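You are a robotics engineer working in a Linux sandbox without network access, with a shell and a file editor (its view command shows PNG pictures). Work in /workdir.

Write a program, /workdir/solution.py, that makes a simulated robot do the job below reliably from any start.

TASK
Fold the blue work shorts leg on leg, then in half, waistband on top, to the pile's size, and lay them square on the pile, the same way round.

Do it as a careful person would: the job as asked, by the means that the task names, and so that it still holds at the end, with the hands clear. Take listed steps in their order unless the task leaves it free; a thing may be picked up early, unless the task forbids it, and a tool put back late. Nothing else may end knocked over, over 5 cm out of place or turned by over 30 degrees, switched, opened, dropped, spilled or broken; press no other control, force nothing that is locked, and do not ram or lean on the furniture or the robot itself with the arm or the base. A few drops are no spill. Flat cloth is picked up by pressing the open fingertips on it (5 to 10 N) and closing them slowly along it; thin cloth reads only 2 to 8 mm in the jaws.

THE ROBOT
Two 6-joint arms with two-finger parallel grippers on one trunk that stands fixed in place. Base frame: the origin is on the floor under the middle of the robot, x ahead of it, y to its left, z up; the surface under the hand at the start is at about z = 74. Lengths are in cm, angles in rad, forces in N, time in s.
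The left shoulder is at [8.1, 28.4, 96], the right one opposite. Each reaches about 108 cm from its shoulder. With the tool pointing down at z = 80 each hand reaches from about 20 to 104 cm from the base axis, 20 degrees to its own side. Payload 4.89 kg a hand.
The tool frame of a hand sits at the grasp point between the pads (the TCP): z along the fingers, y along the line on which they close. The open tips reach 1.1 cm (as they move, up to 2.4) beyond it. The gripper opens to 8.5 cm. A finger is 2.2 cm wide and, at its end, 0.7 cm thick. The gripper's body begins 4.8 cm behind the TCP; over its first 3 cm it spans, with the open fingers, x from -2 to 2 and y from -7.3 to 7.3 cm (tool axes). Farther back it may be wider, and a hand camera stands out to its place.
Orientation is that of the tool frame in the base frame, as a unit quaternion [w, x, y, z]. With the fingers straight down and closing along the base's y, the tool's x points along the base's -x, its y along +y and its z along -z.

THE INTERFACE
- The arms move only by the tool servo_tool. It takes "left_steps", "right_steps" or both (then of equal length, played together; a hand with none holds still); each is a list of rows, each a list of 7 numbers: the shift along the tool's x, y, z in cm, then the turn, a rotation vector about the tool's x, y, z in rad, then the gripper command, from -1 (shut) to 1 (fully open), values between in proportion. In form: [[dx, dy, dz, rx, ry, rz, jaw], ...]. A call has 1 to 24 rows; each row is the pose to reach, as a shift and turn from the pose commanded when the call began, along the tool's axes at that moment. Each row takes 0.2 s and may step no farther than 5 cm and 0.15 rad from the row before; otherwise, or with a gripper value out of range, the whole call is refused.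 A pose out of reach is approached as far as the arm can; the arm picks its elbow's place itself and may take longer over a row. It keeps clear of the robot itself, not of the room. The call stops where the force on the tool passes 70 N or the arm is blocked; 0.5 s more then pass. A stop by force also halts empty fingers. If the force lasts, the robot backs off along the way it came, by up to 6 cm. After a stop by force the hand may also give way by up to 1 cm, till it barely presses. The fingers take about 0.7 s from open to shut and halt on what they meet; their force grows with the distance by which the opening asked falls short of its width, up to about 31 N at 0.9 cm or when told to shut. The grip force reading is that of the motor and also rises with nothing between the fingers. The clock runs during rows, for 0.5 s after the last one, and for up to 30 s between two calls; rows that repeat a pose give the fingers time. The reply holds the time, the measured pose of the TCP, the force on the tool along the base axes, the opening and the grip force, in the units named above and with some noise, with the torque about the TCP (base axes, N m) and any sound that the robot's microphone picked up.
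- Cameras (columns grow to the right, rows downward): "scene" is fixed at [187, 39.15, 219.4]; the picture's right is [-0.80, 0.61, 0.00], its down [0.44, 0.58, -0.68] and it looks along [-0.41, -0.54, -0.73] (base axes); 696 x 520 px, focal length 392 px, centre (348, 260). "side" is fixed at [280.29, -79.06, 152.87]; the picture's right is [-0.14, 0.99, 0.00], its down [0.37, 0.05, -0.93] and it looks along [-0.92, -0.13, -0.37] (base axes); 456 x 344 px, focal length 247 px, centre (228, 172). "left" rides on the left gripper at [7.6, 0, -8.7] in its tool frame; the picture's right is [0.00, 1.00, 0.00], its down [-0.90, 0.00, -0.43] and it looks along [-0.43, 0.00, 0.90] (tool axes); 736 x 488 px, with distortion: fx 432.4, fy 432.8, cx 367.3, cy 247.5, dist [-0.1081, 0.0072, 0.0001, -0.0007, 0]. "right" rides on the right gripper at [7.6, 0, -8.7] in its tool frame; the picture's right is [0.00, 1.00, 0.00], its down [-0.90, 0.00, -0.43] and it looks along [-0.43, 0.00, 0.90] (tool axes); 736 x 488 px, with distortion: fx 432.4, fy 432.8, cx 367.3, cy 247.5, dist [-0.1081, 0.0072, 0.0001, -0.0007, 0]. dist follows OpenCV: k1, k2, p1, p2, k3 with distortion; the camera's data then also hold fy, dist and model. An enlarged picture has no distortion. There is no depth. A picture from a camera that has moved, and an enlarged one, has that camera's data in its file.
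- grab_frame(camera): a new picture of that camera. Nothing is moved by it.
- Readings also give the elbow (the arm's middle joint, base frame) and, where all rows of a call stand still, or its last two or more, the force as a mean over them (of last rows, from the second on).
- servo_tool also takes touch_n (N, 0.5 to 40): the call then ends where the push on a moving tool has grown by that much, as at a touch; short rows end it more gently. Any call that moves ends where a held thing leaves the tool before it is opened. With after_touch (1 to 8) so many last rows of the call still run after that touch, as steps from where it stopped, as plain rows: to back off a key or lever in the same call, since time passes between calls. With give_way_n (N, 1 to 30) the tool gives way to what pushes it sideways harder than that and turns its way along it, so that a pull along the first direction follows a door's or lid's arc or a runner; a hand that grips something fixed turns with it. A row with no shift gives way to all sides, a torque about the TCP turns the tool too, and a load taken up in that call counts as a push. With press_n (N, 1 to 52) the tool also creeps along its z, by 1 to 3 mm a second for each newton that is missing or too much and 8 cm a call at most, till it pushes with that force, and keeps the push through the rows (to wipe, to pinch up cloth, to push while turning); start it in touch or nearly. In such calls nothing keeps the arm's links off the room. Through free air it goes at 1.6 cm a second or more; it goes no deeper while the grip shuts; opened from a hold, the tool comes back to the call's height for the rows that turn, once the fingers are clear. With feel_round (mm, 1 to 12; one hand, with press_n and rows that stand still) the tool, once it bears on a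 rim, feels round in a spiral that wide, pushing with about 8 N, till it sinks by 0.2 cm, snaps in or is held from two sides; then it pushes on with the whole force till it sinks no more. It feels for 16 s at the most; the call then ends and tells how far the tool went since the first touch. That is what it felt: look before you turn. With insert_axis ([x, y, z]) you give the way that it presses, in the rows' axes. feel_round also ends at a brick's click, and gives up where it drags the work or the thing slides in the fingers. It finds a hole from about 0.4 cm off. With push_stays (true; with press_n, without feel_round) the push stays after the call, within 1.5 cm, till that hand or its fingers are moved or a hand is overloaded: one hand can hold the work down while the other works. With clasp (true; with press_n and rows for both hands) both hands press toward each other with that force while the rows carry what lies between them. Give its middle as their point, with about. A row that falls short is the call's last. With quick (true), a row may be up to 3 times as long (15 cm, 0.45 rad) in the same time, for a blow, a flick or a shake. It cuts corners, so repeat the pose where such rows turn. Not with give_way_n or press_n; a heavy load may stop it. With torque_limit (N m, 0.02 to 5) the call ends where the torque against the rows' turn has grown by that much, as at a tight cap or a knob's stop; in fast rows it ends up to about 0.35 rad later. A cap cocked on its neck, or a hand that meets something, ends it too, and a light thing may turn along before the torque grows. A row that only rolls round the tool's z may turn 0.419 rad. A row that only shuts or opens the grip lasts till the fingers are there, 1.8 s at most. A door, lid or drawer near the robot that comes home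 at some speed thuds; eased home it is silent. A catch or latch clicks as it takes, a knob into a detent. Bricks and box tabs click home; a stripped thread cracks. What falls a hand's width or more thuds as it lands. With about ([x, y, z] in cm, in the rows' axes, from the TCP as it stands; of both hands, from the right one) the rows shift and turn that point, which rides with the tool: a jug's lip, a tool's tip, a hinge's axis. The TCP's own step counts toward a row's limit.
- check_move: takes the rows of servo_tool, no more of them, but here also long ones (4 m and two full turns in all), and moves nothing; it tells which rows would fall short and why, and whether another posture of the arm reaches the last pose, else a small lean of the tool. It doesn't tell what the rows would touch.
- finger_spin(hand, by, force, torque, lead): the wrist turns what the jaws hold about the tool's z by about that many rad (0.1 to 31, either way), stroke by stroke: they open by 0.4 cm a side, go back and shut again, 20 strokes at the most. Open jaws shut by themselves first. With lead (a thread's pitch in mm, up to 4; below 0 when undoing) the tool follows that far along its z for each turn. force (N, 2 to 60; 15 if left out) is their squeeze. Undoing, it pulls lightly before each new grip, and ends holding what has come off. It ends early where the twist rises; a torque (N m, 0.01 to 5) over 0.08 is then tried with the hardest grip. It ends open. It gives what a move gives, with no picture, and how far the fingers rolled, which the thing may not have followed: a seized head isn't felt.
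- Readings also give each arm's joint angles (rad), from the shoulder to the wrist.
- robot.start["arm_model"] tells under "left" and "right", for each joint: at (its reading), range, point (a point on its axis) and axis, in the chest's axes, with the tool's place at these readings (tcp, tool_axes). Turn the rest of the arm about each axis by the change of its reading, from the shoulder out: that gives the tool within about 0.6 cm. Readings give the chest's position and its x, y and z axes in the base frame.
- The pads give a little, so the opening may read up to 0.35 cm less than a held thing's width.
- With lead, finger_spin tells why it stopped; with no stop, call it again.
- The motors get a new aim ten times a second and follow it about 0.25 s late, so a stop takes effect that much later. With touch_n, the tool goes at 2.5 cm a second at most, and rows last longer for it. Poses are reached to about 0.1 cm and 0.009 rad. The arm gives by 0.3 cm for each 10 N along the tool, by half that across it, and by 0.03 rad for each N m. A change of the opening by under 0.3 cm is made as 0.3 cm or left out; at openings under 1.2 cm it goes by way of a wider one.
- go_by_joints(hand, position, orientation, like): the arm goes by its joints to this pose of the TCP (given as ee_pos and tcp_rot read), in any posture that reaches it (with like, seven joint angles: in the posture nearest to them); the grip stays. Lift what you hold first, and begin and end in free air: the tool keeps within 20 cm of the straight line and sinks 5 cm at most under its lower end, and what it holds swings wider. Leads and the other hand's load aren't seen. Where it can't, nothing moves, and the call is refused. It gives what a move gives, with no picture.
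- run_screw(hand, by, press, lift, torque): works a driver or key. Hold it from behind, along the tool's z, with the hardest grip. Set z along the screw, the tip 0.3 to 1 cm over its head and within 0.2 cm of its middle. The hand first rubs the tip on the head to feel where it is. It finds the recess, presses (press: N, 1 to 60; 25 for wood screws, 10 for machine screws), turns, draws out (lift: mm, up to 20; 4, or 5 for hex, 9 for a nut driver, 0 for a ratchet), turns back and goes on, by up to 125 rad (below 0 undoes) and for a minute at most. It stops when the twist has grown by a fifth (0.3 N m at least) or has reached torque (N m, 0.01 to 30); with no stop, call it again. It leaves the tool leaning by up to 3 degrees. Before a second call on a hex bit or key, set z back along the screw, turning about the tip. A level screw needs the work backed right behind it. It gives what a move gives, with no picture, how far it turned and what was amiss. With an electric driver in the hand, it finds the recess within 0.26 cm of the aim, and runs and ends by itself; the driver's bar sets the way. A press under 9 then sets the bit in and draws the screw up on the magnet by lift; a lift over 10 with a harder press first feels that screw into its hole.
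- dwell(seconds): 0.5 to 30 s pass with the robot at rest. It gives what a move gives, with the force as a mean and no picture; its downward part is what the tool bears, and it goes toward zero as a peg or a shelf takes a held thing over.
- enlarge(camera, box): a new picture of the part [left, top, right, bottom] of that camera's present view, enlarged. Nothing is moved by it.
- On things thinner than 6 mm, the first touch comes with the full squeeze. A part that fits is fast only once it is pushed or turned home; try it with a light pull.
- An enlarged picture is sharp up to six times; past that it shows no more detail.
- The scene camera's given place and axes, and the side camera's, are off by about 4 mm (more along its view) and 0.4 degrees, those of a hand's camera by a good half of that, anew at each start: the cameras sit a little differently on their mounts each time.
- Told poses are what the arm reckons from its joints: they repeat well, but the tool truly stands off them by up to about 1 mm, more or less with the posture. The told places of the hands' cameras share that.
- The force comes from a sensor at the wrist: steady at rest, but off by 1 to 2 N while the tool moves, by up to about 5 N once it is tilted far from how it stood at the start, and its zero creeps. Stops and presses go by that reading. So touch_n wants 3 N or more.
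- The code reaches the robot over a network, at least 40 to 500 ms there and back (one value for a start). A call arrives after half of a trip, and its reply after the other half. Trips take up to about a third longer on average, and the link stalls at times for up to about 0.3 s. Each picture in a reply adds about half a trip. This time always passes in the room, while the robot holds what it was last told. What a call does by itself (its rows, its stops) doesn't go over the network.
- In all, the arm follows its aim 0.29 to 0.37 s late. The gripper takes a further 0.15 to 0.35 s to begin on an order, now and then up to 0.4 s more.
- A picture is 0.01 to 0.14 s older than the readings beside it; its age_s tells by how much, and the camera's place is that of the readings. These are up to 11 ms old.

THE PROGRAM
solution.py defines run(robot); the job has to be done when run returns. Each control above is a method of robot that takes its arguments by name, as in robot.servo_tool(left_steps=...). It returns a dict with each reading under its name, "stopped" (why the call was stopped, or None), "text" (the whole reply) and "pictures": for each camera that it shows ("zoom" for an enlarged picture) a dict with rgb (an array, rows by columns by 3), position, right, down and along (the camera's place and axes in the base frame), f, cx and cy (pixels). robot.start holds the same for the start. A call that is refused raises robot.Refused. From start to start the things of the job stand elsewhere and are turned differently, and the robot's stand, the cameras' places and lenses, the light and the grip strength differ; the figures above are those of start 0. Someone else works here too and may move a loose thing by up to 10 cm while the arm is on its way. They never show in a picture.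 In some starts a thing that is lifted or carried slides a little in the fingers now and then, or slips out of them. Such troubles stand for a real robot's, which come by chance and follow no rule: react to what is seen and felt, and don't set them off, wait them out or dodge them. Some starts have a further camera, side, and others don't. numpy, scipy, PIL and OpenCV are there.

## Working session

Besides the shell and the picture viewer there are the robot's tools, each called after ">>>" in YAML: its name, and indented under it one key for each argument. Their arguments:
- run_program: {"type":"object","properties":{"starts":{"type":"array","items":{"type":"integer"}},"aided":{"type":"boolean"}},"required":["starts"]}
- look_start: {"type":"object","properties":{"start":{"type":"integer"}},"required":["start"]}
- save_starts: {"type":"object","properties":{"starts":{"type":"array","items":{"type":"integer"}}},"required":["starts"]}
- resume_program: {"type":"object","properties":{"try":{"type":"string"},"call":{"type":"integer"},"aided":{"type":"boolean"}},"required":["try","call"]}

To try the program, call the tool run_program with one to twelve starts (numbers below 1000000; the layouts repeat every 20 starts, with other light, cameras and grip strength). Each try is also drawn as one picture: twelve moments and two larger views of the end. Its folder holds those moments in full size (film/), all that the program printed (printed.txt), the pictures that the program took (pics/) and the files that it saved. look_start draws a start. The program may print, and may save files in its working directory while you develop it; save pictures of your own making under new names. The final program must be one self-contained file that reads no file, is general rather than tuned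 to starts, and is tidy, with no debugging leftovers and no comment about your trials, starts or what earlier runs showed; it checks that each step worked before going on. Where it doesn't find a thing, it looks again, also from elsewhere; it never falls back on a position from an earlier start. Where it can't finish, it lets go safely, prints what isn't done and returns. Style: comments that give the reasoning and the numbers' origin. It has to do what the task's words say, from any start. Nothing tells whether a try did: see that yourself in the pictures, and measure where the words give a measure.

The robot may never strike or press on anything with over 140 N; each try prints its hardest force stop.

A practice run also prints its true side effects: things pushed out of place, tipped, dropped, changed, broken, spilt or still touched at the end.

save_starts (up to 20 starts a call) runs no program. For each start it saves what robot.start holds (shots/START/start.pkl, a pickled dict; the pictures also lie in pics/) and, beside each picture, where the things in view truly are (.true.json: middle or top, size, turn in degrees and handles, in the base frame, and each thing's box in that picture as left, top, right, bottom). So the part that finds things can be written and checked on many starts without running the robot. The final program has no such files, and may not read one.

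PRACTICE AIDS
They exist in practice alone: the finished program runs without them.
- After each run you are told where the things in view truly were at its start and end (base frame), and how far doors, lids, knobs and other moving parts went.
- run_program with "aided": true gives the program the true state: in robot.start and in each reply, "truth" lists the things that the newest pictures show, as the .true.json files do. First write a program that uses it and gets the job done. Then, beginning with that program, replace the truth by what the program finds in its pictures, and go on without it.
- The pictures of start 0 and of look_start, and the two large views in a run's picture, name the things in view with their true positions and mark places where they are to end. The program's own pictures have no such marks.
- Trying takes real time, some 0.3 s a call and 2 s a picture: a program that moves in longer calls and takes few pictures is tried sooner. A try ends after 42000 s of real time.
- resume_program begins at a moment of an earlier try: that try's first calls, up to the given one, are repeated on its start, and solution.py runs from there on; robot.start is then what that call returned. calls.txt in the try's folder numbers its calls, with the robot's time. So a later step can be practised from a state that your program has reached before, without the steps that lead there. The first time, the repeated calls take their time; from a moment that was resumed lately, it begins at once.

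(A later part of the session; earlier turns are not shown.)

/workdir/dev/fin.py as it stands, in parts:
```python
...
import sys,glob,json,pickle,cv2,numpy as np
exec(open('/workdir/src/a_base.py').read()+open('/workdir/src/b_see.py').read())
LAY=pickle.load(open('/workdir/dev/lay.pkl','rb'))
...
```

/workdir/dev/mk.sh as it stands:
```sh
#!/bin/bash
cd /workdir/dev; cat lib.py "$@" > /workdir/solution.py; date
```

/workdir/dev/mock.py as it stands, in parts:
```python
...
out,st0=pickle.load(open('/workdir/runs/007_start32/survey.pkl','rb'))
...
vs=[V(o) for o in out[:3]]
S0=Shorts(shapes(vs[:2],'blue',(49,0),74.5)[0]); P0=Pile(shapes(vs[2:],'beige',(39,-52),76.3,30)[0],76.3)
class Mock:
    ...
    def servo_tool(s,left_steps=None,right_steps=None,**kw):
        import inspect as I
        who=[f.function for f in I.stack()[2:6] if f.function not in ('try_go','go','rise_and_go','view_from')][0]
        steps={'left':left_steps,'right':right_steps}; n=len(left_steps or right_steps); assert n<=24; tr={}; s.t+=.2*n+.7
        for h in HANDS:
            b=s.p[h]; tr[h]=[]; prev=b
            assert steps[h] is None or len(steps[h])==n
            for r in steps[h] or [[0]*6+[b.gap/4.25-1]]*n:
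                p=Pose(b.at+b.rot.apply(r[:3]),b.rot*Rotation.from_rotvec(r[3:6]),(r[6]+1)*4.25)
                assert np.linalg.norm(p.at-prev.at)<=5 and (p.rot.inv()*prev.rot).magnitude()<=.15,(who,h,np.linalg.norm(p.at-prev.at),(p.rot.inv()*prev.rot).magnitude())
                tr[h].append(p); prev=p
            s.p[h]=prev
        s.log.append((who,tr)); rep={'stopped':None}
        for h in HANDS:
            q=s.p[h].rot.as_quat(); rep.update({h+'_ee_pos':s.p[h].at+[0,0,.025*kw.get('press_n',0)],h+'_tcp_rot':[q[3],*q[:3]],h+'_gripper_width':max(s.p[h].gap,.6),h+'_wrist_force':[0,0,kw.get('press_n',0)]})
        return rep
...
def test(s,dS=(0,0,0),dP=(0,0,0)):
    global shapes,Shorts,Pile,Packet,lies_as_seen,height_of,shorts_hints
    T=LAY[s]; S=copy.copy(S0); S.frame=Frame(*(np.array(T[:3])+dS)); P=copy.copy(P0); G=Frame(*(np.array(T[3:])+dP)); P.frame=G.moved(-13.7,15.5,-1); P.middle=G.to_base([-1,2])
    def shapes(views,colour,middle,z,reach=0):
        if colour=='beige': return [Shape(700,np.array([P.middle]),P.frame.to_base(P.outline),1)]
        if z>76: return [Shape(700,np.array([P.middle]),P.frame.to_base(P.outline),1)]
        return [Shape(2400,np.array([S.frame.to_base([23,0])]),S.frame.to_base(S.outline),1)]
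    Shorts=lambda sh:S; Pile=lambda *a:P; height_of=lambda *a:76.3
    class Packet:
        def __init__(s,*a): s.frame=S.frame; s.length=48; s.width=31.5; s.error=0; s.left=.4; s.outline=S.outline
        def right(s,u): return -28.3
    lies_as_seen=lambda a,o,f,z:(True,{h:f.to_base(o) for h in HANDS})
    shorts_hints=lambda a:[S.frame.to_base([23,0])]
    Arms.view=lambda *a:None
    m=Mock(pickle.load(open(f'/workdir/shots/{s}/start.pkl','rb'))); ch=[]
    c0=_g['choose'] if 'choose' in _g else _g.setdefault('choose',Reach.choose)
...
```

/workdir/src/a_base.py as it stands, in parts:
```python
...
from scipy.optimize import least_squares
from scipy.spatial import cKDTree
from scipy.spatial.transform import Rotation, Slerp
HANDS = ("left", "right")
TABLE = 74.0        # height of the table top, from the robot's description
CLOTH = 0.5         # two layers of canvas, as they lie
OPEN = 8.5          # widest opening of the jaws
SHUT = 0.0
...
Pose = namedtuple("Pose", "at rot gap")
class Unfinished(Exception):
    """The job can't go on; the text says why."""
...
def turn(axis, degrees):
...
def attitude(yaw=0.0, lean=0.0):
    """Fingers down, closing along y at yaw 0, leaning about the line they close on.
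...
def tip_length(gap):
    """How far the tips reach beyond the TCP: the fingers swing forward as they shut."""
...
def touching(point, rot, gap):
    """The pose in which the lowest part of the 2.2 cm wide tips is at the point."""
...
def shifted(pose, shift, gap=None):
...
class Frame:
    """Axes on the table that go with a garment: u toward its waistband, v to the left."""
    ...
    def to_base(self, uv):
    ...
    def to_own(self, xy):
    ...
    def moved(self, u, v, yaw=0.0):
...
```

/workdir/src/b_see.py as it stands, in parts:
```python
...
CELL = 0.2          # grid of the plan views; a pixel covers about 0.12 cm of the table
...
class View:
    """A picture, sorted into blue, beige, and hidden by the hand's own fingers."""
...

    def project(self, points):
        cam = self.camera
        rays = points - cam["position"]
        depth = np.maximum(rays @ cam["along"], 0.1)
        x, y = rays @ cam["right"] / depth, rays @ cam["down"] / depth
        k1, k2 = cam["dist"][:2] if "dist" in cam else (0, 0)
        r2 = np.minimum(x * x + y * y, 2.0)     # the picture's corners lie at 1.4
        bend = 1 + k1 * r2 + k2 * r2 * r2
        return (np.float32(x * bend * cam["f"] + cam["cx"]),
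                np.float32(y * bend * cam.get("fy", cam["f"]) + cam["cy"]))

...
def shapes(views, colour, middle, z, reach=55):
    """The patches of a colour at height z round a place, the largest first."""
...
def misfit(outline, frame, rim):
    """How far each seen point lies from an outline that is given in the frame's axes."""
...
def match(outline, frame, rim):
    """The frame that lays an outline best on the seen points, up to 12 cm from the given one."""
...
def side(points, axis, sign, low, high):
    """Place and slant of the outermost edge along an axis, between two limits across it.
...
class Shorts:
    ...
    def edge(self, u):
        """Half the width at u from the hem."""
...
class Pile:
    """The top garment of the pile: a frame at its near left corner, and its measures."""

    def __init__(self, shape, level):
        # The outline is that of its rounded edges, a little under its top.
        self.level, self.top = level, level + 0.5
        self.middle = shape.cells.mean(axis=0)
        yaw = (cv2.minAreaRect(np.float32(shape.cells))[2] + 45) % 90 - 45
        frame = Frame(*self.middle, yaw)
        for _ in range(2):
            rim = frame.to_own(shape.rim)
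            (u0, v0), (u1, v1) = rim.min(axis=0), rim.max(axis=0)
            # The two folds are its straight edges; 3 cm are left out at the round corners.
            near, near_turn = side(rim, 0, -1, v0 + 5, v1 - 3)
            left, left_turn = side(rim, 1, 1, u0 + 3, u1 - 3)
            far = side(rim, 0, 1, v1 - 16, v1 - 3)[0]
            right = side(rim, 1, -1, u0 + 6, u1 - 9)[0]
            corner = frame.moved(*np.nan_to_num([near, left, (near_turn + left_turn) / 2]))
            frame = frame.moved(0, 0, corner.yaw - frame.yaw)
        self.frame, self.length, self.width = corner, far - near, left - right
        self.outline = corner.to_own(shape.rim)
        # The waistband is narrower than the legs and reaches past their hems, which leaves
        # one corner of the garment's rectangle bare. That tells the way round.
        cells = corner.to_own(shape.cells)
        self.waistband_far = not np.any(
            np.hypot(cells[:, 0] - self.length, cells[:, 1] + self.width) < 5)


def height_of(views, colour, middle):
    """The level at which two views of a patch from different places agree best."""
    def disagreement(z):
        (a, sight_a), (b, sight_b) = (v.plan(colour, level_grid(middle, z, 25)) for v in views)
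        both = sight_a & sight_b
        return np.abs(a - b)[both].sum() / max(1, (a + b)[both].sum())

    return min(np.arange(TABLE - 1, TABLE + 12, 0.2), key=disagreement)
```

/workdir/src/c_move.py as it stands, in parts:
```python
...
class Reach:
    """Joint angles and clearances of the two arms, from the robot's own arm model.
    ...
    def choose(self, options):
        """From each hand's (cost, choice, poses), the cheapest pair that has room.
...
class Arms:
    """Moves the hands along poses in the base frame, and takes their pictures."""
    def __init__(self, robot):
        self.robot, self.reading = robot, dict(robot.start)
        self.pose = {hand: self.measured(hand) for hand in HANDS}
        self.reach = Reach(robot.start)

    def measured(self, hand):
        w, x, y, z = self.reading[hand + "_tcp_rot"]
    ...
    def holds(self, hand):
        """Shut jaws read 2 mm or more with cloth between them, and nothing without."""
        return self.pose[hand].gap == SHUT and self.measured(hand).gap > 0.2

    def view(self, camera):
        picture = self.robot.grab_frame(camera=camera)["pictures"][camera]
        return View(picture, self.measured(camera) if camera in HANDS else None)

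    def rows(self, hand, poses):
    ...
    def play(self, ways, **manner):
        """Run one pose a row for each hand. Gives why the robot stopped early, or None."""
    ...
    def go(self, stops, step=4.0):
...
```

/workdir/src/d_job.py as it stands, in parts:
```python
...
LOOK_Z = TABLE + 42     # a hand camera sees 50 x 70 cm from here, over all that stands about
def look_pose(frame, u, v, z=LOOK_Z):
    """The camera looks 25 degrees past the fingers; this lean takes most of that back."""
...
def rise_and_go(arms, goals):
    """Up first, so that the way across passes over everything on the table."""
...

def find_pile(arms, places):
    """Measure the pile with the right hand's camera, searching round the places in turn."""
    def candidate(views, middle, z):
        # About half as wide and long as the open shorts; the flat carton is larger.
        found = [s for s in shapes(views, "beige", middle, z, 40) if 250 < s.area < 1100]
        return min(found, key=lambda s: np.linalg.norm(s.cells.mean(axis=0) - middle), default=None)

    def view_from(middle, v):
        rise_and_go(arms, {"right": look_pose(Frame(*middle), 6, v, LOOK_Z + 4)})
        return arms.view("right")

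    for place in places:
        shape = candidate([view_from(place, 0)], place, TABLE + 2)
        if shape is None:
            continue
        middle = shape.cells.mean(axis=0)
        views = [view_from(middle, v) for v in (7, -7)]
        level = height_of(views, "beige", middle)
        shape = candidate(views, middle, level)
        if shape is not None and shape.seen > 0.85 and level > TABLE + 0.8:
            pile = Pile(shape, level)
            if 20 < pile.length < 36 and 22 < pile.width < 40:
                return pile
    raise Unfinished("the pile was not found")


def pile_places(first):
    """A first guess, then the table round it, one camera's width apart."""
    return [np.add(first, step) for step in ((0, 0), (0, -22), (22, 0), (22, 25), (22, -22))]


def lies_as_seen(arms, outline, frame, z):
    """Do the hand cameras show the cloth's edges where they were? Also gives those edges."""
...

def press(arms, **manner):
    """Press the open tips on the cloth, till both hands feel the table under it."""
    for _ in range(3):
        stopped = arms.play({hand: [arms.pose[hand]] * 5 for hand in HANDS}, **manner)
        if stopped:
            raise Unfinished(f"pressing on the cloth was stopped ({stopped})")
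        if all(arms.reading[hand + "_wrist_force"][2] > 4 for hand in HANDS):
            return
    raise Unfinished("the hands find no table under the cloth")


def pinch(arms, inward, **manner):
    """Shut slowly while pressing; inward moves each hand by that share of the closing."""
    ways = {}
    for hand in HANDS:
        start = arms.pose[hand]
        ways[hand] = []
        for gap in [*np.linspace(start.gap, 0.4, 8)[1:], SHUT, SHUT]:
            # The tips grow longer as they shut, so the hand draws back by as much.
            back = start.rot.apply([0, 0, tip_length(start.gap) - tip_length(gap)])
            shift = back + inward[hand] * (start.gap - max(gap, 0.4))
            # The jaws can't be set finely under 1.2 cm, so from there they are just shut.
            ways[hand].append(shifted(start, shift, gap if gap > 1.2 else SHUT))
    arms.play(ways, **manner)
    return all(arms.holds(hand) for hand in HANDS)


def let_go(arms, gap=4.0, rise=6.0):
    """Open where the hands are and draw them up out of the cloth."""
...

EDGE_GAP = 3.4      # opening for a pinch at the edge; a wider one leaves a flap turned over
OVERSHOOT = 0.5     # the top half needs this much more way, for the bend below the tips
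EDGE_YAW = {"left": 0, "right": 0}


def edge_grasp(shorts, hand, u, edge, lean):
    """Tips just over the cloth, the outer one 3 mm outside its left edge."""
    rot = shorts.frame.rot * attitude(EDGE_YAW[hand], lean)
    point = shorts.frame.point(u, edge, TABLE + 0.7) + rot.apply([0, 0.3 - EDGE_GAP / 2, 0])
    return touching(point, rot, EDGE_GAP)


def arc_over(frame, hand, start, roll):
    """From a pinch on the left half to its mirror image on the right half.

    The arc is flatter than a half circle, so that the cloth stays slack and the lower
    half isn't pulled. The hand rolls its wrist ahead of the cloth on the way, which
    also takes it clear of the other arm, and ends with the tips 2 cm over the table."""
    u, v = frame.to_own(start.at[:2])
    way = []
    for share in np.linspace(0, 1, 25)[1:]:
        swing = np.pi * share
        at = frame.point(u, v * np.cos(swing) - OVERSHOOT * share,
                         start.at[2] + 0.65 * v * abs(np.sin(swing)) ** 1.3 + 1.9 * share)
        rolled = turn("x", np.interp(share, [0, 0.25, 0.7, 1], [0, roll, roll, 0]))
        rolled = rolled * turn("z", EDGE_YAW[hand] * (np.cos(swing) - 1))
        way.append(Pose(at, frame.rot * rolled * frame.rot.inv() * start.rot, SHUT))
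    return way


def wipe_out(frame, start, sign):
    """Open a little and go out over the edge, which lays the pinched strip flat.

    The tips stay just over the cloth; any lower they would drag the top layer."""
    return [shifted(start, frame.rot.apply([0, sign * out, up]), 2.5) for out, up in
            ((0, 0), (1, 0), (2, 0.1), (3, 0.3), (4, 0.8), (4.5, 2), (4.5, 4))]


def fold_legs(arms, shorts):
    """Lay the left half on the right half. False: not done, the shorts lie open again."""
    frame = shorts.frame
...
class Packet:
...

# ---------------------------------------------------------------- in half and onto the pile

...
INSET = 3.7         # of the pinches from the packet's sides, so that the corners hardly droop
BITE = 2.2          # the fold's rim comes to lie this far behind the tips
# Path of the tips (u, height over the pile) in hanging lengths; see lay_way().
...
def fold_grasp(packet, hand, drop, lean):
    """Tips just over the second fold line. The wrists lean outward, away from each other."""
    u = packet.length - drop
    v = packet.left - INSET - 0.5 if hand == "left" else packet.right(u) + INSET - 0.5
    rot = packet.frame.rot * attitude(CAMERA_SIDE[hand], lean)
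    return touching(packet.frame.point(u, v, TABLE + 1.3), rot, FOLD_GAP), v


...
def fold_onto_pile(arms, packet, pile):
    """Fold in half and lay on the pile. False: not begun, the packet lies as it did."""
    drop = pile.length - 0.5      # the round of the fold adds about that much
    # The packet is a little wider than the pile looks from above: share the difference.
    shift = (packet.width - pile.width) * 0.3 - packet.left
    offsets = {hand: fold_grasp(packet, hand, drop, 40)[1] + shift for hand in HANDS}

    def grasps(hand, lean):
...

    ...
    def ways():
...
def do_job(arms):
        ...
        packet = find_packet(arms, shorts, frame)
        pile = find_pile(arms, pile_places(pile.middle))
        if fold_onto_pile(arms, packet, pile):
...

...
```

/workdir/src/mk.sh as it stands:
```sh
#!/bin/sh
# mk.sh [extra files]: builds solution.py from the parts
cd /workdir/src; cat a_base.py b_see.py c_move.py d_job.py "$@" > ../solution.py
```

```bash
cd /workdir && cp -r src src_v1 && python3 - <<'E'
import re
def sub(f,a,b,n=1):
    s=open(f).read(); assert s.count(a)>=1,(f,a); open(f,'w').write(s.replace(a,b) if n==0 else s.replace(a,b,n))
B='src/b_see.py'; C='src/c_move.py'; D='src/d_job.py'
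sub('src/a_base.py','from scipy.spatial import cKDTree','from scipy.signal import fftconvolve\nfrom scipy.spatial import cKDTree')
sub(B,'''    def project(self, points):''','''    def sideways_error(self, pose):
        """How far the black fingers seem to lie from the tool's middle, along its y.

        That is the error of the camera's mounting; mirroring the fingers finds it."""
        y, z = np.meshgrid(np.linspace(-8, 8, 801), np.arange(-2.5, tip_length(pose.gap), 0.05))
        faces = pose.at + np.dstack([np.full_like(y, 1.1), y, z]) @ pose.rot.as_matrix().T
        seen = cv2.remap(self.camera["rgb"], *self.project(faces), cv2.INTER_LINEAR)
        black = np.float32(cv2.blur(seen, (5, 3)).max(axis=2) < 55)
        agreement = fftconvolve(black, black, axes=1).sum(axis=0)
        errors = np.linspace(-8, 8, len(agreement))
        likely = np.abs(errors) < 0.7       # three times the stated error
        return errors[likely][agreement[likely].argmax()] if agreement.max() > 1000 else 0.0

    def project(self, points):''')
s=open(B).read(); s=s[:s.index('def height_of')].rstrip('\n')+'\n\n\n'; open(B,'w').write(s)
sub(B,'''    def __init__(self, shape, level):
        # The outline is that of its rounded edges, a little under its top.
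        self.level, self.top = level, level + 0.5
        self.middle = shape.cells.mean(axis=0)''','''    ROUNDING = 0.5      # the outline is that of its round edges, this far under its top

    def __init__(self, shape, top):
        self.top, self.middle = top, shape.cells.mean(axis=0)''')
sub(C,'''        self.reach = Reach(robot.start)
''','''        self.reach = Reach(robot.start)
        self.camera_errors = {hand: [] for hand in HANDS}
''')
sub(C,'''self.measured(hand).gap > 0.2''','''self.measured(hand).gap > 0.1''')
sub(C,'''        return View(picture, self.measured(camera) if camera in HANDS else None)
''','''        if camera not in HANDS:
            return View(picture)
        pose, errors = self.measured(camera), self.camera_errors[camera]
        if pose.gap > OPEN - 0.5:       # high over the table, with light behind the fingers
            errors.append(View(picture).sideways_error(pose))
        place = picture["position"] - pose.rot.apply([0, np.median(errors or [0]), 0])
        return View({**picture, "position": place}, pose)
''')
s=open(D).read()
a=s.index('def find_pile'); b=s.index('def pile_places')
s=s[:a]+'''def feel_top(arms, place):
    """The height of what lies at a place, by a light touch with the right hand."""
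    rise_and_go(arms, {"right": touching(np.append(place, TABLE + 11), attitude(), SHUT)})
    press(arms, ["right"], 24, press_n=6)
    return arms.measured("right").at[2] - tip_length(SHUT)


def find_pile(arms, places, top=None):
    """Measure the pile with the right hand's camera, searching round the places in turn."""
    def candidate(views, middle, z):
        # About half as wide and long as the open shorts; the flat carton is larger.
        found = [s for s in shapes(views, "beige", middle, z, 40) if 250 < s.area < 1100]
        return min(found, key=lambda s: np.linalg.norm(s.cells.mean(axis=0) - middle), default=None)

    def view_from(middle, v):
        rise_and_go(arms, {"right": look_pose(Frame(*middle), 6, v, LOOK_Z + 4)})
        return arms.view("right")

    def measure(views, middle, z):
        shape = candidate(views, middle, z - Pile.ROUNDING)
        pile = Pile(shape, z) if shape is not None and shape.seen > 0.85 else None
        return pile if pile and 20 < pile.length < 36 and 22 < pile.width < 40 else None

    for place in places:
        shape = candidate([view_from(place, 0)], place, TABLE + 2)
        if shape is None:
            continue
        middle = shape.cells.mean(axis=0)
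        # Two pictures, since the fingers hide a part of each.
        views = [view_from(middle, v) for v in (7, -7)]
        pile = measure(views, middle, top or TABLE + 3)
        if pile and not top:
            pile = measure(views, middle, feel_top(arms, pile.middle))
        if pile and pile.top > TABLE + 1:       # anything lower is no folded garment
            return pile
    raise Unfinished("the pile was not found")


'''+s[b:]
a=s.index('def press('); b=s.index('def pinch')
s=s[:a]+'''def press(arms, hands, rows, **manner):
    """Let the tips creep down, so many rows at a time, till each hand feels what is under it."""
    for _ in range(3):
        stopped = arms.play({hand: [arms.pose[hand]] * rows for hand in hands}, **manner)
        if stopped:
            raise Unfinished(f"a light press was stopped ({stopped})")
        if all(arms.reading[hand + "_wrist_force"][2] > 4 for hand in hands):
            return
    raise Unfinished("the hands feel nothing under them")


'''+s[b:]
s=s.replace('press(arms, **manner)\n    if not pinch','press(arms, HANDS, 5, **manner)\n    if not pinch')
a=s.index('EDGE_GAP = 3.4'); b=s.index('# ---------------------------------------------------------------- in half')
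s=s[:a]+'''EDGE_GAP = 3.4      # opening for a pinch at the edge; a wider one leaves a flap turned over
OVERSHOOT = 0.3     # the top half needs this much more way, for the bend below the tips
# Jaws that close askew to the edge gather a thicker fold than jaws square to it.
EDGE_YAW = {"left": 16, "right": 8}


def edge_grasp(shorts, hand, u, edge, lean):
    """Tips just over the cloth, the outer one 3 mm outside its left edge."""
    rot = shorts.frame.rot * attitude(EDGE_YAW[hand], lean)
    point = shorts.frame.point(u, edge, TABLE + 0.7) + rot.apply([0, 0.3 - EDGE_GAP / 2, 0])
    return touching(point, rot, EDGE_GAP)


def arc_over(frame, hand, start, roll):
    """From a pose on the left of the frame's u axis to its mirror image on the right.

    The arc is flatter than a half circle, so that the cloth stays slack and the lower
    half isn't pulled. The hand rolls its wrist ahead of the cloth on the way, which
    also takes it clear of the other arm, and ends 2 cm higher than it began."""
    u, v = frame.to_own(start.at[:2])
    way = []
    for share in np.linspace(0, 1, 25)[1:]:
        swing = np.pi * share
        at = frame.point(u, v * np.cos(swing) - OVERSHOOT * share,
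                         start.at[2] + 0.65 * v * abs(np.sin(swing)) ** 1.3 + 1.9 * share)
        rolled = turn("x", np.interp(share, [0, 0.25, 0.7, 1], [0, roll, roll, 0]))
        rolled = rolled * turn("z", EDGE_YAW[hand] * (np.cos(swing) - 1))
        way.append(Pose(at, frame.rot * rolled * frame.rot.inv() * start.rot, start.gap))
    return way


def wipe_out(frame, start, sign):
    """Open a little and go out over the edge, which lays the pinched strip flat.

    The tips stay just over the cloth; any lower they would drag the top layer."""
    return [shifted(start, frame.rot.apply([0, sign * out, up]), 2.5) for out, up in
            ((0, 0), (1, 0), (2, 0.1), (3, 0.3), (4, 0.8), (4.5, 2), (4.5, 4))]


def plan_legs(arms, shorts, spots):
    """Choose each hand's lean and roll, as the arms have room."""
    options = {hand: [] for hand in HANDS}
    for hand, usual in (("left", 20), ("right", 35)):
        for lean, roll in itertools.product((0, 8, -8, 16, -16, 24, -24), (usual, usual - 20)):
            grasp = edge_grasp(shorts, hand, spots[hand], shorts.edge(spots[hand]), lean)
            arc = arc_over(shorts.frame, hand, grasp, roll)
            poses = [shifted(grasp, [0, 0, 3]), grasp, *arc[2::3],
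                     wipe_out(shorts.frame, arc[-1], -1)[-1]]
            options[hand].append((0.04 * abs(lean) + 0.02 * (usual - roll), (lean, roll), poses))
    choice, room = arms.reach.choose(options)
    if room < -1:
        raise Unfinished("the arms can't reach round the shorts where they lie")
    return choice


def near_edges(arms, shorts, spots, sign):
    """The v of the side edge under each hand, or None if the shorts have been moved."""
    unmoved, rims = lies_as_seen(arms, shorts.outline, shorts.frame, TABLE + CLOTH)
    edges = {}
    for hand, u in spots.items():
        from_above = sign * shorts.edge(u)
        near = side(shorts.frame.to_own(rims[hand]), 1, sign, u - 1.5, u + 1.5)[0]
        edges[hand] = near if abs(near - from_above) < 1.5 else from_above
    return edges if unmoved else None


def fold_legs(arms, shorts):
    """Lay the left half on the right half. False: not done, the shorts lie open again."""
    frame = shorts.frame
    # Near enough to the hem and to the waistband that the corners follow the hands.
    spots = {"left": shorts.length - 8.5, "right": 3.5}
    choice = plan_legs(arms, shorts, spots)
    # An error in the middle line counts twice in the fold. So the hands first go the arc
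    # backward, 3 cm up at each end, and see both edges from there to about 1 mm.
    back = {}
    for hand, (lean, roll) in choice.items():
        grasp = edge_grasp(shorts, hand, spots[hand], shorts.edge(spots[hand]), lean)
        arc = arc_over(frame, hand, shifted(grasp, [0, 0, 1]), roll)
        back[hand] = [*arc[:2:-1], shifted(grasp, [0, 0, 3])]
    rise_and_go(arms, {hand: shifted(way[0], [0, 0, 8]) for hand, way in back.items()})
    arms.go({hand: way[:1] for hand, way in back.items()})
    right = near_edges(arms, shorts, spots, -1)
    arms.go(back, step=4.9)
    left = near_edges(arms, shorts, spots, 1)
    if not (left and right):
        return False
    arms.go({h: [edge_grasp(shorts, h, spots[h], left[h], choice[h][0])] for h in HANDS}, step=1.5)
    press(arms, HANDS, 5, press_n=7)
    # The inner tip stays put while the outer one scoops the edge toward it.
    inward = {hand: arms.pose[hand].rot.apply([0, -0.5, 0]) for hand in HANDS}
    if not (lies_as_seen(arms, shorts.outline, frame, TABLE + CLOTH)[0]
            and pinch(arms, inward, press_n=7)):
        let_go(arms, EDGE_GAP, 4)
        return False
    arcs = {h: arc_over(frame.moved(0, (left[h] + right[h]) / 2), h, arms.pose[h], choice[h][1])
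            for h in HANDS}
    stopped = arms.play(arcs)
    if stopped:
        raise Unfinished(f"the left leg was lost on the way ({stopped})")
    arms.play({hand: wipe_out(frame, arms.pose[hand], -1) for hand in HANDS})
    return True


class Packet:
    """The shorts folded leg on leg. Its frame lies at the hem, on the centre fold."""

    def __init__(self, shape, shorts):
        self.length, self.width = shorts.length, shorts.half_width
        crotch = shorts.outline[np.abs(shorts.outline[:, 1]) < 0.3, 0].min()
        fold = np.column_stack([np.arange(crotch, self.length, CELL)] * 2) * [1, 0]
        half = np.vstack([shorts.outline[shorts.outline[:, 1] < 0], fold])
        frame = match(half, shorts.frame, shape.rim)
        # Where both halves lie true on each other, the outline is that of one half.
        self.error = np.percentile(misfit(half, frame, shape.rim), 98)
        # The fold and the hem give the direction. The waistband stands up at the fold,
        # which makes it look askew, so the last 5 cm are left out.
        stretch = crotch + 2, self.length - 5
        rim = frame.to_own(shape.rim)
        left, left_turn = side(rim, 1, 1, *stretch)
        hem, hem_turn = side(rim, 0, -1, 3 - self.width, -6)
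        frame = frame.moved(*np.nan_to_num([hem, left, (left_turn + hem_turn) / 2]))
        self.frame = frame.moved(0, np.nan_to_num(side(frame.to_own(shape.rim), 1, 1, *stretch)[0]))
        self.outline = self.frame.to_own(shape.rim)

    def right(self, u):
        return side(self.outline, 1, -1, u - 1.5, u + 1.5)[0]


def find_packet(arms, shorts, frame):
    """Look at the once folded shorts, and check the fold.

    The camera that measures the pile does it, so that its errors cancel."""
    for _ in range(3):
        # The narrow waist half is to show in the gap between the fingers.
        rise_and_go(arms, {"left": look_pose(frame, 30, 22), "right": look_pose(frame, 21, -12)})
        found = shapes([arms.view("right")], "blue", frame.to_base([24, -15]), TABLE + 2 * CLOTH)
        if not found:
            break
        packet = Packet(found[0], shorts)
        if found[0].seen > 0.85:
            if packet.error > 2.5:
                raise Unfinished("the legs don't lie true on each other")
            return packet
        frame = packet.frame
    raise Unfinished("the folded shorts were not found again")


'''+s[b:]
s=s.replace('BITE = 2.2 ','BITE = 3.2 ')
s=s.replace('v = packet.left - INSET - 0.5 if','v = -INSET - 0.5 if')
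s=s.replace('drop = pile.length - 0.5      # the round of the fold adds about that much','drop = pile.length - 0.7      # the round of the fold adds about that much')
s=s.replace('shift = (packet.width - pile.width) * 0.3 - packet.left','shift = 0.0')
s=s.replace('pile = find_pile(arms, pile_places(pile.middle))','pile = find_pile(arms, pile_places(pile.middle), pile.top)')
open(D,'w').write(s)
E
cat > src/z_dev.py <<'E'


# ======== development overlay
import time as _t
np.set_printoptions(precision=2, suppress=True, linewidth=200, legacy='1.25')
_S = {}
def _log(*a):
    with open('log.txt', 'a') as f: print(*a, file=f)
def _truth(robot, tag, cam='scene'):
    rep = robot.grab_frame(camera=cam)
    t = rep.get('truth')
    if t is None: return
    t = t['things'] if isinstance(t, dict) else t
    for o in t:
        if 'blue work' in o['name']:
            _log('  TRUTH', tag, o['own_corners'], 'neck', o['neck'], 'top', o['top_z'])
        if 'beige' in o['name']: _log('  PILE', o['centre'], o['yaw'])
def _zoom(robot, P, half=35, cam='scene'):
    c = robot.start['pictures'].get(cam) or _S.get(cam)
    if c is None: return
    d = np.array(P, float) - c['position']; z = d @ c['along']
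    u = d @ c['right'] / z * c['f'] + c['cx']; v = d @ c['down'] / z * c['f'] + c['cy']; r = half / z * c['f']
    Hh, W = c['rgb'].shape[:2]
    robot.enlarge(camera=cam, box=[int(max(0, u - r)), int(max(0, v - r * .75)), int(min(W, u + r)), int(min(Hh, v + r * .75))])
_play = Arms.play
def _play2(self, ways, **m):
    import inspect as I
    r = _play(self, ways, **m); l = self.reading
    who = [f.function for f in I.stack()[1:4] if f.function not in ('try_go', 'go')][0]
    off = max(np.linalg.norm(self.pose[h].at - w[-1].at) for h, w in ways.items())
    if r or who not in ('rise_and_go',) or off > .5:
        _log(f"[{who}] t={l['time']} {r or ''} off={off:.1f}", *[f"| {l[h+'_ee_pos']} F={l[h+'_wrist_force']} w={l[h+'_gripper_width']}" for h in ways])
    ex = [x for x in l['text'].split('\n') if any(k in x for k in ('short', 'sound', 'slid', 'slip', 'left the'))]
    if ex: _log('   !', ex)
    hook(self, who, ways)
    return r
def hook(self, who, ways):
    if who in ('carry', 'fold_legs', 'fold_onto_pile') and self.pose['left'].gap in (0, 2.5, 3.5):
        _truth(self.robot, who)
        if self.pose['left'].gap == 3.5 or self.pose['left'].at[2] < 85 and who == 'carry':
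            _zoom(self.robot, (self.pose['left'].at + self.pose['right'].at) / 2 * [1, 1, 0] + [3, 0, 82])
        if who == 'carry' and self.pose['left'].at[1] < -25:
            for h in HANDS: self.robot.grab_frame(camera=h)
Arms.play = _play2
_choose = Reach.choose
def _choose2(self, o):
    t = _t.process_time(); r = _choose(self, o); _log('choose', r[0], round(r[1], 1), f'cpu {_t.process_time()-t:.1f}', self and ''); return r
Reach.choose = _choose2
def _wrap(name, show):
    f = globals()[name]
    def g(*a, **k):
        r = f(*a, **k); _log(name, show(r)); return r
    globals()[name] = g
_fr = lambda f: f'{f.origin} {f.yaw:.1f}'
_wrap('find_shorts', lambda s: f'{_fr(s.frame)} L{s.length:.1f} hw{s.half_width:.1f} skew{s.skew:.2f}')
_wrap('find_pile', lambda p: f'{_fr(p.frame)} L{p.length:.1f} W{p.width:.1f} top{p.top:.2f} {p.waistband_far}')
_wrap('find_packet', lambda p: f'{_fr(p.frame)} err{p.error:.2f} right{p.right(21):.2f} {p.right(3):.2f}')
_wrap('near_edges', lambda r: r and {k: round(float(v), 2) for k, v in r.items()})
_wrap('lies_as_seen', lambda r: (r[0], [len(x) for x in r[1].values()]))
_do = do_job
def do_job(arms):
    _S['arms'] = arms; _do(arms)
_run = run
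def run(robot):
    variant(robot); _run(robot)
    try:
        _log('camera errors', {h: np.round(e, 2) for h, e in _S['arms'].camera_errors.items()})
        _truth(robot, 'end', 'right')
    except Exception as e: print(e)
def variant(robot): pass
E
python3 - <<'E'
s=open('/workdir/dev/mock.py').read()
s=s.replace("Pile=lambda *a:P; height_of=lambda *a:76.3","Pile=lambda *a:P; Pile.ROUNDING=.5").replace("76.3,30)[0],76.3)","76.7,30)[0],77.2)")
s=s.replace("s.p[h]=prev\n","s.p[h]=prev\n            if kw.get('press_n')==6 and h=='right': s.p[h]=prev._replace(at=np.append(prev.at[:2],79.45))\n")
open('/workdir/dev/mock.py','w').write(s)
E
python3 dev/mock.py 0 1 2 3 4 5 6 7 8 9 > /tmp/m1 2>&1 & python3 dev/mock.py 10 11 12 13 14 15 16 17 18 19 > /tmp/m2 2>&1; wait; cat /tmp/m1 /tmp/m2
```

```text
0 t82 [(((-16, 20), (-8, 35)), 1.9, 0), (((50, 25, 4), (40, 25, 4)), 2.5, 0)] {} []
1 t82 [(((0, 20), (16, 35)), 2.2, 0), (((40, -20, 0), (40, 25, 4)), 1.1, 1)] {} []
2 t82 [(((0, 20), (16, 35)), 2.2, 0), (((40, -5, 0), (40, 25, 4)), 2.5, 1)] {} []
3 t82 [(((0, 20), (8, 35)), 2.5, 0), (((40, 10, 0), (40, 25, 4)), 1.9, 1)] {} []
4 t82 [(((0, 20), (8, 35)), 2.5, 0), (((40, -5, 4), (40, 25, 4)), 2.5, 0)] {} []
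5 t81 [(((-16, 20), (-8, 35)), 2.5, 0), (((40, -5, 4), (40, 25, 4)), 2.3, 0)] {} []
6 t82 [(((0, 20), (8, 35)), 1.4, 0), (((50, -5, 0), (40, 25, 4)), 1.7, 1)] {} []
7 t81 [(((0, 20), (8, 35)), 2.5, 0), (((40, 10, 4), (40, 25, 4)), 2.5, 0)] {} []
8 t82 [(((0, 20), (16, 35)), 2.2, 0), (((40, -20, 0), (40, 25, 4)), 1.9, 1)] {} []
9 t82 [(((0, 20), (16, 35)), 2.4, 0), (((40, -5, 0), (40, 25, 4)), 2.3, 1)] {} []
10 t82 [(((8, 20), (16, 35)), 2.2, 0), (((40, -20, 0), (40, 25, 4)), 2.1, 1)] {} []
11 t82 [(((0, 20), (16, 35)), 2.5, 0), (((40, -20, 4), (40, 25, 4)), 2.5, 1)] {} []
12 t82 [(((0, 20), (16, 35)), 2.2, 0), (((40, -20, 0), (40, 25, 4)), 1.2, 1)] {} []
13 t82 [(((0, 20), (16, 35)), 2.2, 0), (((40, -20, 4), (40, 25, 4)), 2.5, 1)] {} []
14 t82 [(((0, 20), (16, 35)), 2.5, 0), (((40, -5, 0), (40, 25, 4)), 2.5, 1)] {} []
15 t82 [(((0, 20), (-8, 35)), 1.7, 0), (((50, 25, 4), (40, 25, 4)), 2.5, 0)] {} []
16 t82 [(((0, 20), (16, 35)), 2.2, 0), (((40, -20, 0), (40, 25, 4)), 0.7, 1)] {'fold_onto_pile:x': 0.7} []
17 t82 [(((0, 20), (8, 35)), 2.1, 0), (((50, -5, 0), (40, 25, 4)), 2.5, 1)] {} []
18 t81 [(((0, 20), (8, 35)), 2.3, 0), (((50, -5, 4), (40, 25, 4)), 2.2, 0)] {} []
19 t81 [(((0, 20), (16, 35)), 2.2, 0), (((40, -20, 0), (40, 25, 4)), 0.9, 1)] {} []
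```

```bash
cd /workdir && src/mk.sh z_dev.py && python3 -c "import solution"
```

```text
(no output)
```

>>> run_program:
  starts: [42,48,56,46,58,10]
  aided: true

```text
start 42: the program ran to its end; ended at 126 s after 63 calls; force stops 0; side effects: none; picture: runs/010_start42/film.png
truly, at the start (base frame, cm): blue work shorts middle [48.8, 0.0, 74.3], its own corners (two of the hem, then the upper outer ends) [[25.0, 31.7, 74.7], [25.0, -31.7, 74.7], [73.0, -19.8, 74.7], [72.9, 19.5, 75.1]], the middle of its top edge [73.0, 0.0, 74.2], 100% lying open; folded beige shorts middle [42.0, -51.9, 76.4], turned -90.0 degrees; folded black shorts middle [41.2, -52.0, 74.8], turned -93.0 degrees
truly, at the end (base frame, cm): blue work shorts middle [41.6, -49.5, 78.2], its own corners (two of the hem, then the upper outer ends) [[48.9, -66.1, 77.0], [50.9, -66.4, 77.6], [56.5, -54.8, 77.3], [55.4, -54.6, 80.1]], the middle of its top edge [55.8, -36.0, 79.3], 31% lying open; spares box right front ear middle [84.9, -21.1, 74.1], turned to -0.0 degrees (shut 90.0, open 0.0); folded beige shorts middle [42.0, -51.9, 76.4], turned -90.0 degrees
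truly, parts that move: spares box right back ear turns from 90 (shut) to 0 (open) degrees: 0 at the start, 0 to 0 on the way, 0 at the end; spares box right front ear turns from 90 (shut) to 0 (open) degrees: -0 at the start, -0 to -0 on the way, -0 at the end; spares box right side turns from 90 (shut) to 0 (open) degrees: 0 at the start, 0 to 0 on the way, 0 at the end; spares box front wall turns from 90 (shut) to 0 (open) degrees: -0 at the start, -0 to -0 on the way, -0 at the end; spares box wall top turns from 90 (shut) to 0 (open) degrees: -0 at the start, -0 to -0 on the way, -0 at the end; spares box inner wall turns from 90 (shut) to 0 (open) degrees: 0 at the start, 0 to 0 on the way, 0 at the end; spares box back wall turns from 90 (shut) to 0 (open) degrees: -0 at the start, -0 to -0 on the way, -0 at the end; spares box right lid wing turns from 90 (shut) to 0 (open) degrees: 0 at the start, 0 to 0 on the way, 0 at the end
{'near': -0.1611056646576502, 'far': 0.9038592735213768, 'left': 0.851407039355979, 'right': 0.12369408017756456}

start 48: the program ran to its end; ended at 33 s after 16 calls; force stops 0; side effects: none; picture: runs/010_start48/film.png
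truly, at the start (base frame, cm): blue work shorts middle [48.8, 0.0, 74.3], its own corners (two of the hem, then the upper outer ends) [[25.0, 31.7, 74.7], [25.0, -31.7, 74.7], [73.0, -19.8, 74.7], [72.9, 19.5, 75.1]], the middle of its top edge [73.0, 0.0, 74.2], 100% lying open; spares box right front ear middle [84.9, -21.1, 74.1], turned to -0.0 degrees (shut 90.0, open 0.0); spares box right side middle [84.9, -32.8, 74.1], turned to 0.0 degrees (shut 90.0, open 0.0); spares box right back ear middle [85.0, -44.4, 74.1], turned to 0.0 degrees (shut 90.0, open 0.0); spares box front wall middle [96.0, -21.3, 74.1], turned to -0.0 degrees (shut 90.0, open 0.0); spares box wall top middle [96.0, -18.5, 74.1], turned to -0.0 degrees (shut 90.0, open 0.0); spares box inner wall middle [96.0, -15.8, 74.1], turned to 0.0 degrees (shut 90.0, open 0.0); spares box leaflet middle [68.9, -60.0, 87.3], turned 90.0 degrees; spares box middle [96.0, -32.8, 74.1], turned 180.0 degrees; blue packet middle [96.0, -5.5, 75.1], turned 176.0 degrees
truly, at the end (base frame, cm): blue work shorts middle [48.8, 0.0, 74.3], its own corners (two of the hem, then the upper outer ends) [[25.0, 31.7, 74.7], [25.0, -31.7, 74.7], [73.0, -19.8, 74.7], [72.9, 19.5, 75.1]], the middle of its top edge [73.0, 0.0, 74.2], 100% lying open; folded beige shorts middle [41.3, -53.7, 76.4], turned -88.0 degrees; folded black shorts middle [40.5, -53.9, 74.8], turned -91.0 degrees; spares box leaflet middle [68.9, -60.0, 87.3], turned 90.0 degrees
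truly, parts that move: spares box right front ear turns from 90 (shut) to 0 (open) degrees: -0 at the start, -0 to -0 on the way, -0 at the end; spares box right side turns from 90 (shut) to 0 (open) degrees: 0 at the start, 0 to 0 on the way, 0 at the end; spares box right back ear turns from 90 (shut) to 0 (open) degrees: 0 at the start, 0 to 0 on the way, 0 at the end; spares box front wall turns from 90 (shut) to 0 (open) degrees: -0 at the start, -0 to -0 on the way, -0 at the end; spares box wall top turns from 90 (shut) to 0 (open) degrees: -0 at the start, -0 to -0 on the way, -0 at the end; spares box inner wall turns from 90 (shut) to 0 (open) degrees: 0 at the start, 0 to 0 on the way, 0 at the end
Not done: the hands feel nothing under them.

start 56: the program ran to its end; ended at 126 s after 63 calls; force stops 0; side effects: none; picture: runs/010_start56/film.png
truly, at the start (base frame, cm): blue work shorts middle [48.8, 0.0, 74.3], its own corners (two of the hem, then the upper outer ends) [[25.0, 31.7, 74.7], [25.0, -31.7, 74.7], [73.0, -19.8, 74.7], [72.9, 19.5, 75.1]], the middle of its top edge [73.0, 0.0, 74.2], 100% lying open; spares box right front ear middle [84.9, -21.1, 74.1], turned to -0.0 degrees (shut 90.0, open 0.0); spares box right side middle [84.9, -32.8, 74.1], turned to 0.0 degrees (shut 90.0, open 0.0); spares box right back ear middle [85.0, -44.4, 74.1], turned to 0.0 degrees (shut 90.0, open 0.0); spares box front wall middle [96.0, -21.3, 74.1], turned to -0.0 degrees (shut 90.0, open 0.0); spares box middle [96.0, -32.8, 74.1], turned 180.0 degrees; spares box wall top middle [96.0, -18.5, 74.1], turned to -0.0 degrees (shut 90.0, open 0.0); spares box inner wall middle [96.0, -15.8, 74.1], turned to 0.0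 degrees (shut 90.0, open 0.0); spares box leaflet middle [68.9, -60.0, 87.3], turned 90.0 degrees; spares box back wall middle [96.0, -44.4, 74.1], turned to -0.0 degrees (shut 90.0, open 0.0); blue packet middle [96.0, -5.5, 75.1], turned 176.0 degrees; spares box right lid wing middle [85.9, -55.8, 74.1], turned to 0.0 degrees (shut 90.0, open 0.0); spares box left front ear middle [107.1, -21.1, 74.1], turned to -0.0 degrees (shut 90.0, open 0.0); spares box left side middle [107.1, -32.8, 74.1], turned to 0.0 degrees (shut 90.0, open 0.0)
truly, at the end (base frame, cm): blue work shorts middle [39.8, -55.7, 78.1], its own corners (two of the hem, then the upper outer ends) [[49.0, -72.0, 76.9], [50.9, -71.0, 77.3], [54.8, -59.1, 77.4], [54.4, -61.0, 78.5]], the middle of its top edge [52.9, -41.7, 79.4], 31% lying open; spares box right front ear middle [84.9, -21.1, 74.1], turned to -0.0 degrees (shut 90.0, open 0.0); folded beige shorts middle [41.0, -58.5, 76.4], turned -87.0 degrees; spares box leaflet middle [68.9, -60.0, 87.3], turned 90.0 degrees
truly, parts that move: spares box right front ear turns from 90 (shut) to 0 (open) degrees: -0 at the start, -0 to -0 on the way, -0 at the end; spares box right side turns from 90 (shut) to 0 (open) degrees: 0 at the start, 0 to 0 on the way, 0 at the end; spares box right back ear turns from 90 (shut) to 0 (open) degrees: 0 at the start, 0 to 0 on the way, 0 at the end; spares box front wall turns from 90 (shut) to 0 (open) degrees: -0 at the start, -0 to -0 on the way, -0 at the end; spares box wall top turns from 90 (shut) to 0 (open) degrees: -0 at the start, -0 to -0 on the way, -0 at the end; spares box inner wall turns from 90 (shut) to 0 (open) degrees: 0 at the start, 0 to 0 on the way, 0 at the end; spares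 box back wall turns from 90 (shut) to 0 (open) degrees: -0 at the start, -0 to -0 on the way, -0 at the end; spares box right lid wing turns from 90 (shut) to 0 (open) degrees: 0 at the start, 0 to 0 on the way, 0 at the end
{'near': 0.15410643898661752, 'far': 0.08364637239813888, 'left': 1.3902561042266945, 'right': -0.49971205931956675}

start 46: the program ran to its end; ended at 109 s after 63 calls; force stops 0; side effects: none; picture: runs/010_start46/film.png
truly, at the start (base frame, cm): blue work shorts middle [51.8, 16.7, 74.3], its own corners (two of the hem, then the upper outer ends) [[26.0, 46.8, 74.6], [30.1, -16.5, 74.6], [77.2, -1.5, 74.7], [74.6, 37.7, 75.1]], the middle of its top edge [75.9, 18.3, 74.2], 100% lying open; spares box right front ear middle [84.9, -11.1, 74.1], turned to -0.0 degrees (shut 90.0, open 0.0); spares box right side middle [84.9, -22.8, 74.1], turned to 0.0 degrees (shut 90.0, open 0.0)
truly, at the end (base frame, cm): blue work shorts middle [39.0, -44.0, 78.1], its own corners (two of the hem, then the upper outer ends) [[47.8, -60.6, 77.3], [50.6, -58.9, 76.9], [54.0, -46.7, 77.4], [53.9, -48.9, 78.2]], the middle of its top edge [51.7, -29.6, 79.4], 32% lying open; folded beige shorts middle [40.5, -46.1, 76.4], turned -83.0 degrees; spares box right front ear middle [84.9, -11.1, 74.1], turned to -0.0 degrees (shut 90.0, open 0.0)
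truly, parts that move: spares box right front ear turns from 90 (shut) to 0 (open) degrees: -0 at the start, -0 to -0 on the way, -0 at the end; spares box right side turns from 90 (shut) to 0 (open) degrees: 0 at the start, 0 to 0 on the way, 0 at the end; spares box inner wall turns from 90 (shut) to 0 (open) degrees: 0 at the start, 0 to 0 on the way, 0 at the end; spares box wall top turns from 90 (shut) to 0 (open) degrees: -0 at the start, -0 to -0 on the way, -0 at the end; spares box front wall turns from 90 (shut) to 0 (open) degrees: -0 at the start, -0 to -0 on the way, -0 at the end; spares box right back ear turns from 90 (shut) to 0 (open) degrees: 0 at the start, 0 to 0 on the way, 0 at the end; spares box left front ear turns from 90 (shut) to 0 (open) degrees: -0 at the start, -0 to -0 on the way, -0 at the end; spares box back wall turns from 90 (shut) to 0 (open) degrees: -0 at the start, -0 to -0 on the way, -0 at the end
{'near': 0.7621996141721487, 'far': 0.06521949158418394, 'left': 0.5373716932360965, 'right': 0.7117084785319108}

start 58: the program ran to its end; ended at 120 s after 63 calls; force stops 0; side effects: none; picture: runs/010_start58/film.png
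truly, at the start (base frame, cm): blue work shorts middle [51.6, 3.7, 74.3], its own corners (two of the hem, then the upper outer ends) [[27.4, 35.1, 74.6], [28.3, -28.3, 74.7], [76.0, -15.8, 74.7], [75.4, 23.5, 75.1]], the middle of its top edge [75.8, 4.0, 74.2], 100% lying open; spares box right side middle [89.9, -32.8, 74.1], turned to 0.0 degrees (shut 90.0, open 0.0); spares box right front ear middle [89.9, -21.1, 74.1], turned to -0.0 degrees (shut 90.0, open 0.0); spares box right back ear middle [90.0, -44.4, 74.1], turned to 0.0 degrees (shut 90.0, open 0.0); spares box leaflet middle [73.9, -60.0, 87.3], turned 90.0 degrees; spares box middle [101.0, -32.8, 74.1], turned 180.0 degrees; spares box front wall middle [101.0, -21.3, 74.1], turned to -0.0 degrees (shut 90.0, open 0.0); spares box wall top middle [101.0, -18.5, 74.1], turned to -0.0 degrees (shut 90.0, open 0.0); spares box inner wall middle [101.0, -15.8, 74.1], turned to 0.0 degrees (shut 90.0, open 0.0); spares box back wall middle [101.0, -44.4, 74.1], turned to -0.0 degrees (shut 90.0, open 0.0); spares box right lid wing middle [90.9, -55.8, 74.1], turned to 0.0 degrees (shut 90.0, open 0.0); blue packet middle [101.0, -5.5, 75.1], turned 176.0 degrees; folded beige shorts middle [46.6, -57.9, 76.4], turned -92.0 degrees; folded black shorts middle [45.7, -57.8, 74.8], turned -95.0 degrees
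truly, at the end (base frame, cm): blue work shorts middle [45.5, -55.5, 78.2], its own corners (two of the hem, then the upper outer ends) [[52.0, -73.6, 76.8], [53.0, -74.2, 77.5], [59.0, -60.8, 77.4], [59.7, -61.2, 78.9]], the middle of its top edge [59.5, -42.0, 78.3], 30% lying open; spares box right front ear middle [89.9, -21.1, 74.1], turned to -0.0 degrees (shut 90.0, open 0.0); folded beige shorts middle [46.6, -57.9, 76.4], turned -92.0 degrees; spares box leaflet middle [73.9, -60.0, 87.3], turned 90.0 degrees
truly, parts that move: spares box right side turns from 90 (shut) to 0 (open) degrees: 0 at the start, 0 to 0 on the way, 0 at the end; spares box right front ear turns from 90 (shut) to 0 (open) degrees: -0 at the start, -0 to -0 on the way, -0 at the end; spares box right back ear turns from 90 (shut) to 0 (open) degrees: 0 at the start, 0 to 0 on the way, 0 at the end; spares box front wall turns from 90 (shut) to 0 (open) degrees: -0 at the start, -0 to -0 on the way, -0 at the end; spares box wall top turns from 90 (shut) to 0 (open) degrees: -0 at the start, -0 to -0 on the way, -0 at the end; spares box inner wall turns from 90 (shut) to 0 (open) degrees: 0 at the start, 0 to 0 on the way, 0 at the end; spares box back wall turns from 90 (shut) to 0 (open) degrees: -0 at the start, -0 to -0 on the way, -0 at the end; spares box right lid wing turns from 90 (shut) to 0 (open) degrees: 0 at the start, 0 to 0 on the way, 0 at the end
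{'near': 0.3093139714184061, 'far': -0.20459036455864776, 'left': 0.7883435914296352, 'right': 1.1521403156587624}

start 10: the program ran to its end; ended at 68 s after 35 calls; force stops 0; side effects: none; picture: runs/010_start10/film.png
truly, at the start (base frame, cm): blue work shorts middle [46.5, 6.7, 74.3], its own corners (two of the hem, then the upper outer ends) [[23.8, 39.2, 74.6], [21.7, -24.2, 74.7], [70.0, -13.9, 74.7], [71.2, 25.3, 75.1]], the middle of its top edge [70.7, 5.9, 74.2], 100% lying open; spares box right front ear middle [84.9, -21.1, 74.1], turned to -0.0 degrees (shut 90.0, open 0.0); spares box right side middle [84.9, -32.8, 74.1], turned to 0.0 degrees (shut 90.0, open 0.0); spares box leaflet middle [68.9, -60.0, 87.3], turned 90.0 degrees; spares box right back ear middle [85.0, -44.4, 74.1], turned to 0.0 degrees (shut 90.0, open 0.0); folded beige shorts middle [41.3, -56.5, 76.4], turned -91.0 degrees; folded black shorts middle [40.5, -56.4, 74.8], turned -94.0 degrees
truly, at the end (base frame, cm): blue work shorts middle [46.3, -7.7, 74.6], its own corners (two of the hem, then the upper outer ends) [[22.3, -23.4, 76.2], [21.8, -24.2, 74.2], [70.1, -13.6, 74.2], [69.0, -15.2, 75.1]], the middle of its top edge [70.4, 4.2, 76.2], 51% lying open
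truly, parts that move: spares box right front ear turns from 90 (shut) to 0 (open) degrees: -0 at the start, -0 to -0 on the way, -0 at the end; spares box right side turns from 90 (shut) to 0 (open) degrees: 0 at the start, 0 to 0 on the way, 0 at the end; spares box right back ear turns from 90 (shut) to 0 (open) degrees: 0 at the start, 0 to 0 on the way, 0 at the end; spares box inner wall turns from 90 (shut) to 0 (open) degrees: 0 at the start, 0 to 0 on the way, 0 at the end; spares box wall top turns from 90 (shut) to 0 (open) degrees: -0 at the start, -0 to -0 on the way, -0 at the end; spares box front wall turns from 90 (shut) to 0 (open) degrees: -0 at the start, -0 to -0 on the way, -0 at the end; spares box back wall turns from 90 (shut) to 0 (open) degrees: -0 at the start, -0 to -0 on the way, -0 at the end
Not done: the legs don't lie true on each other.
```

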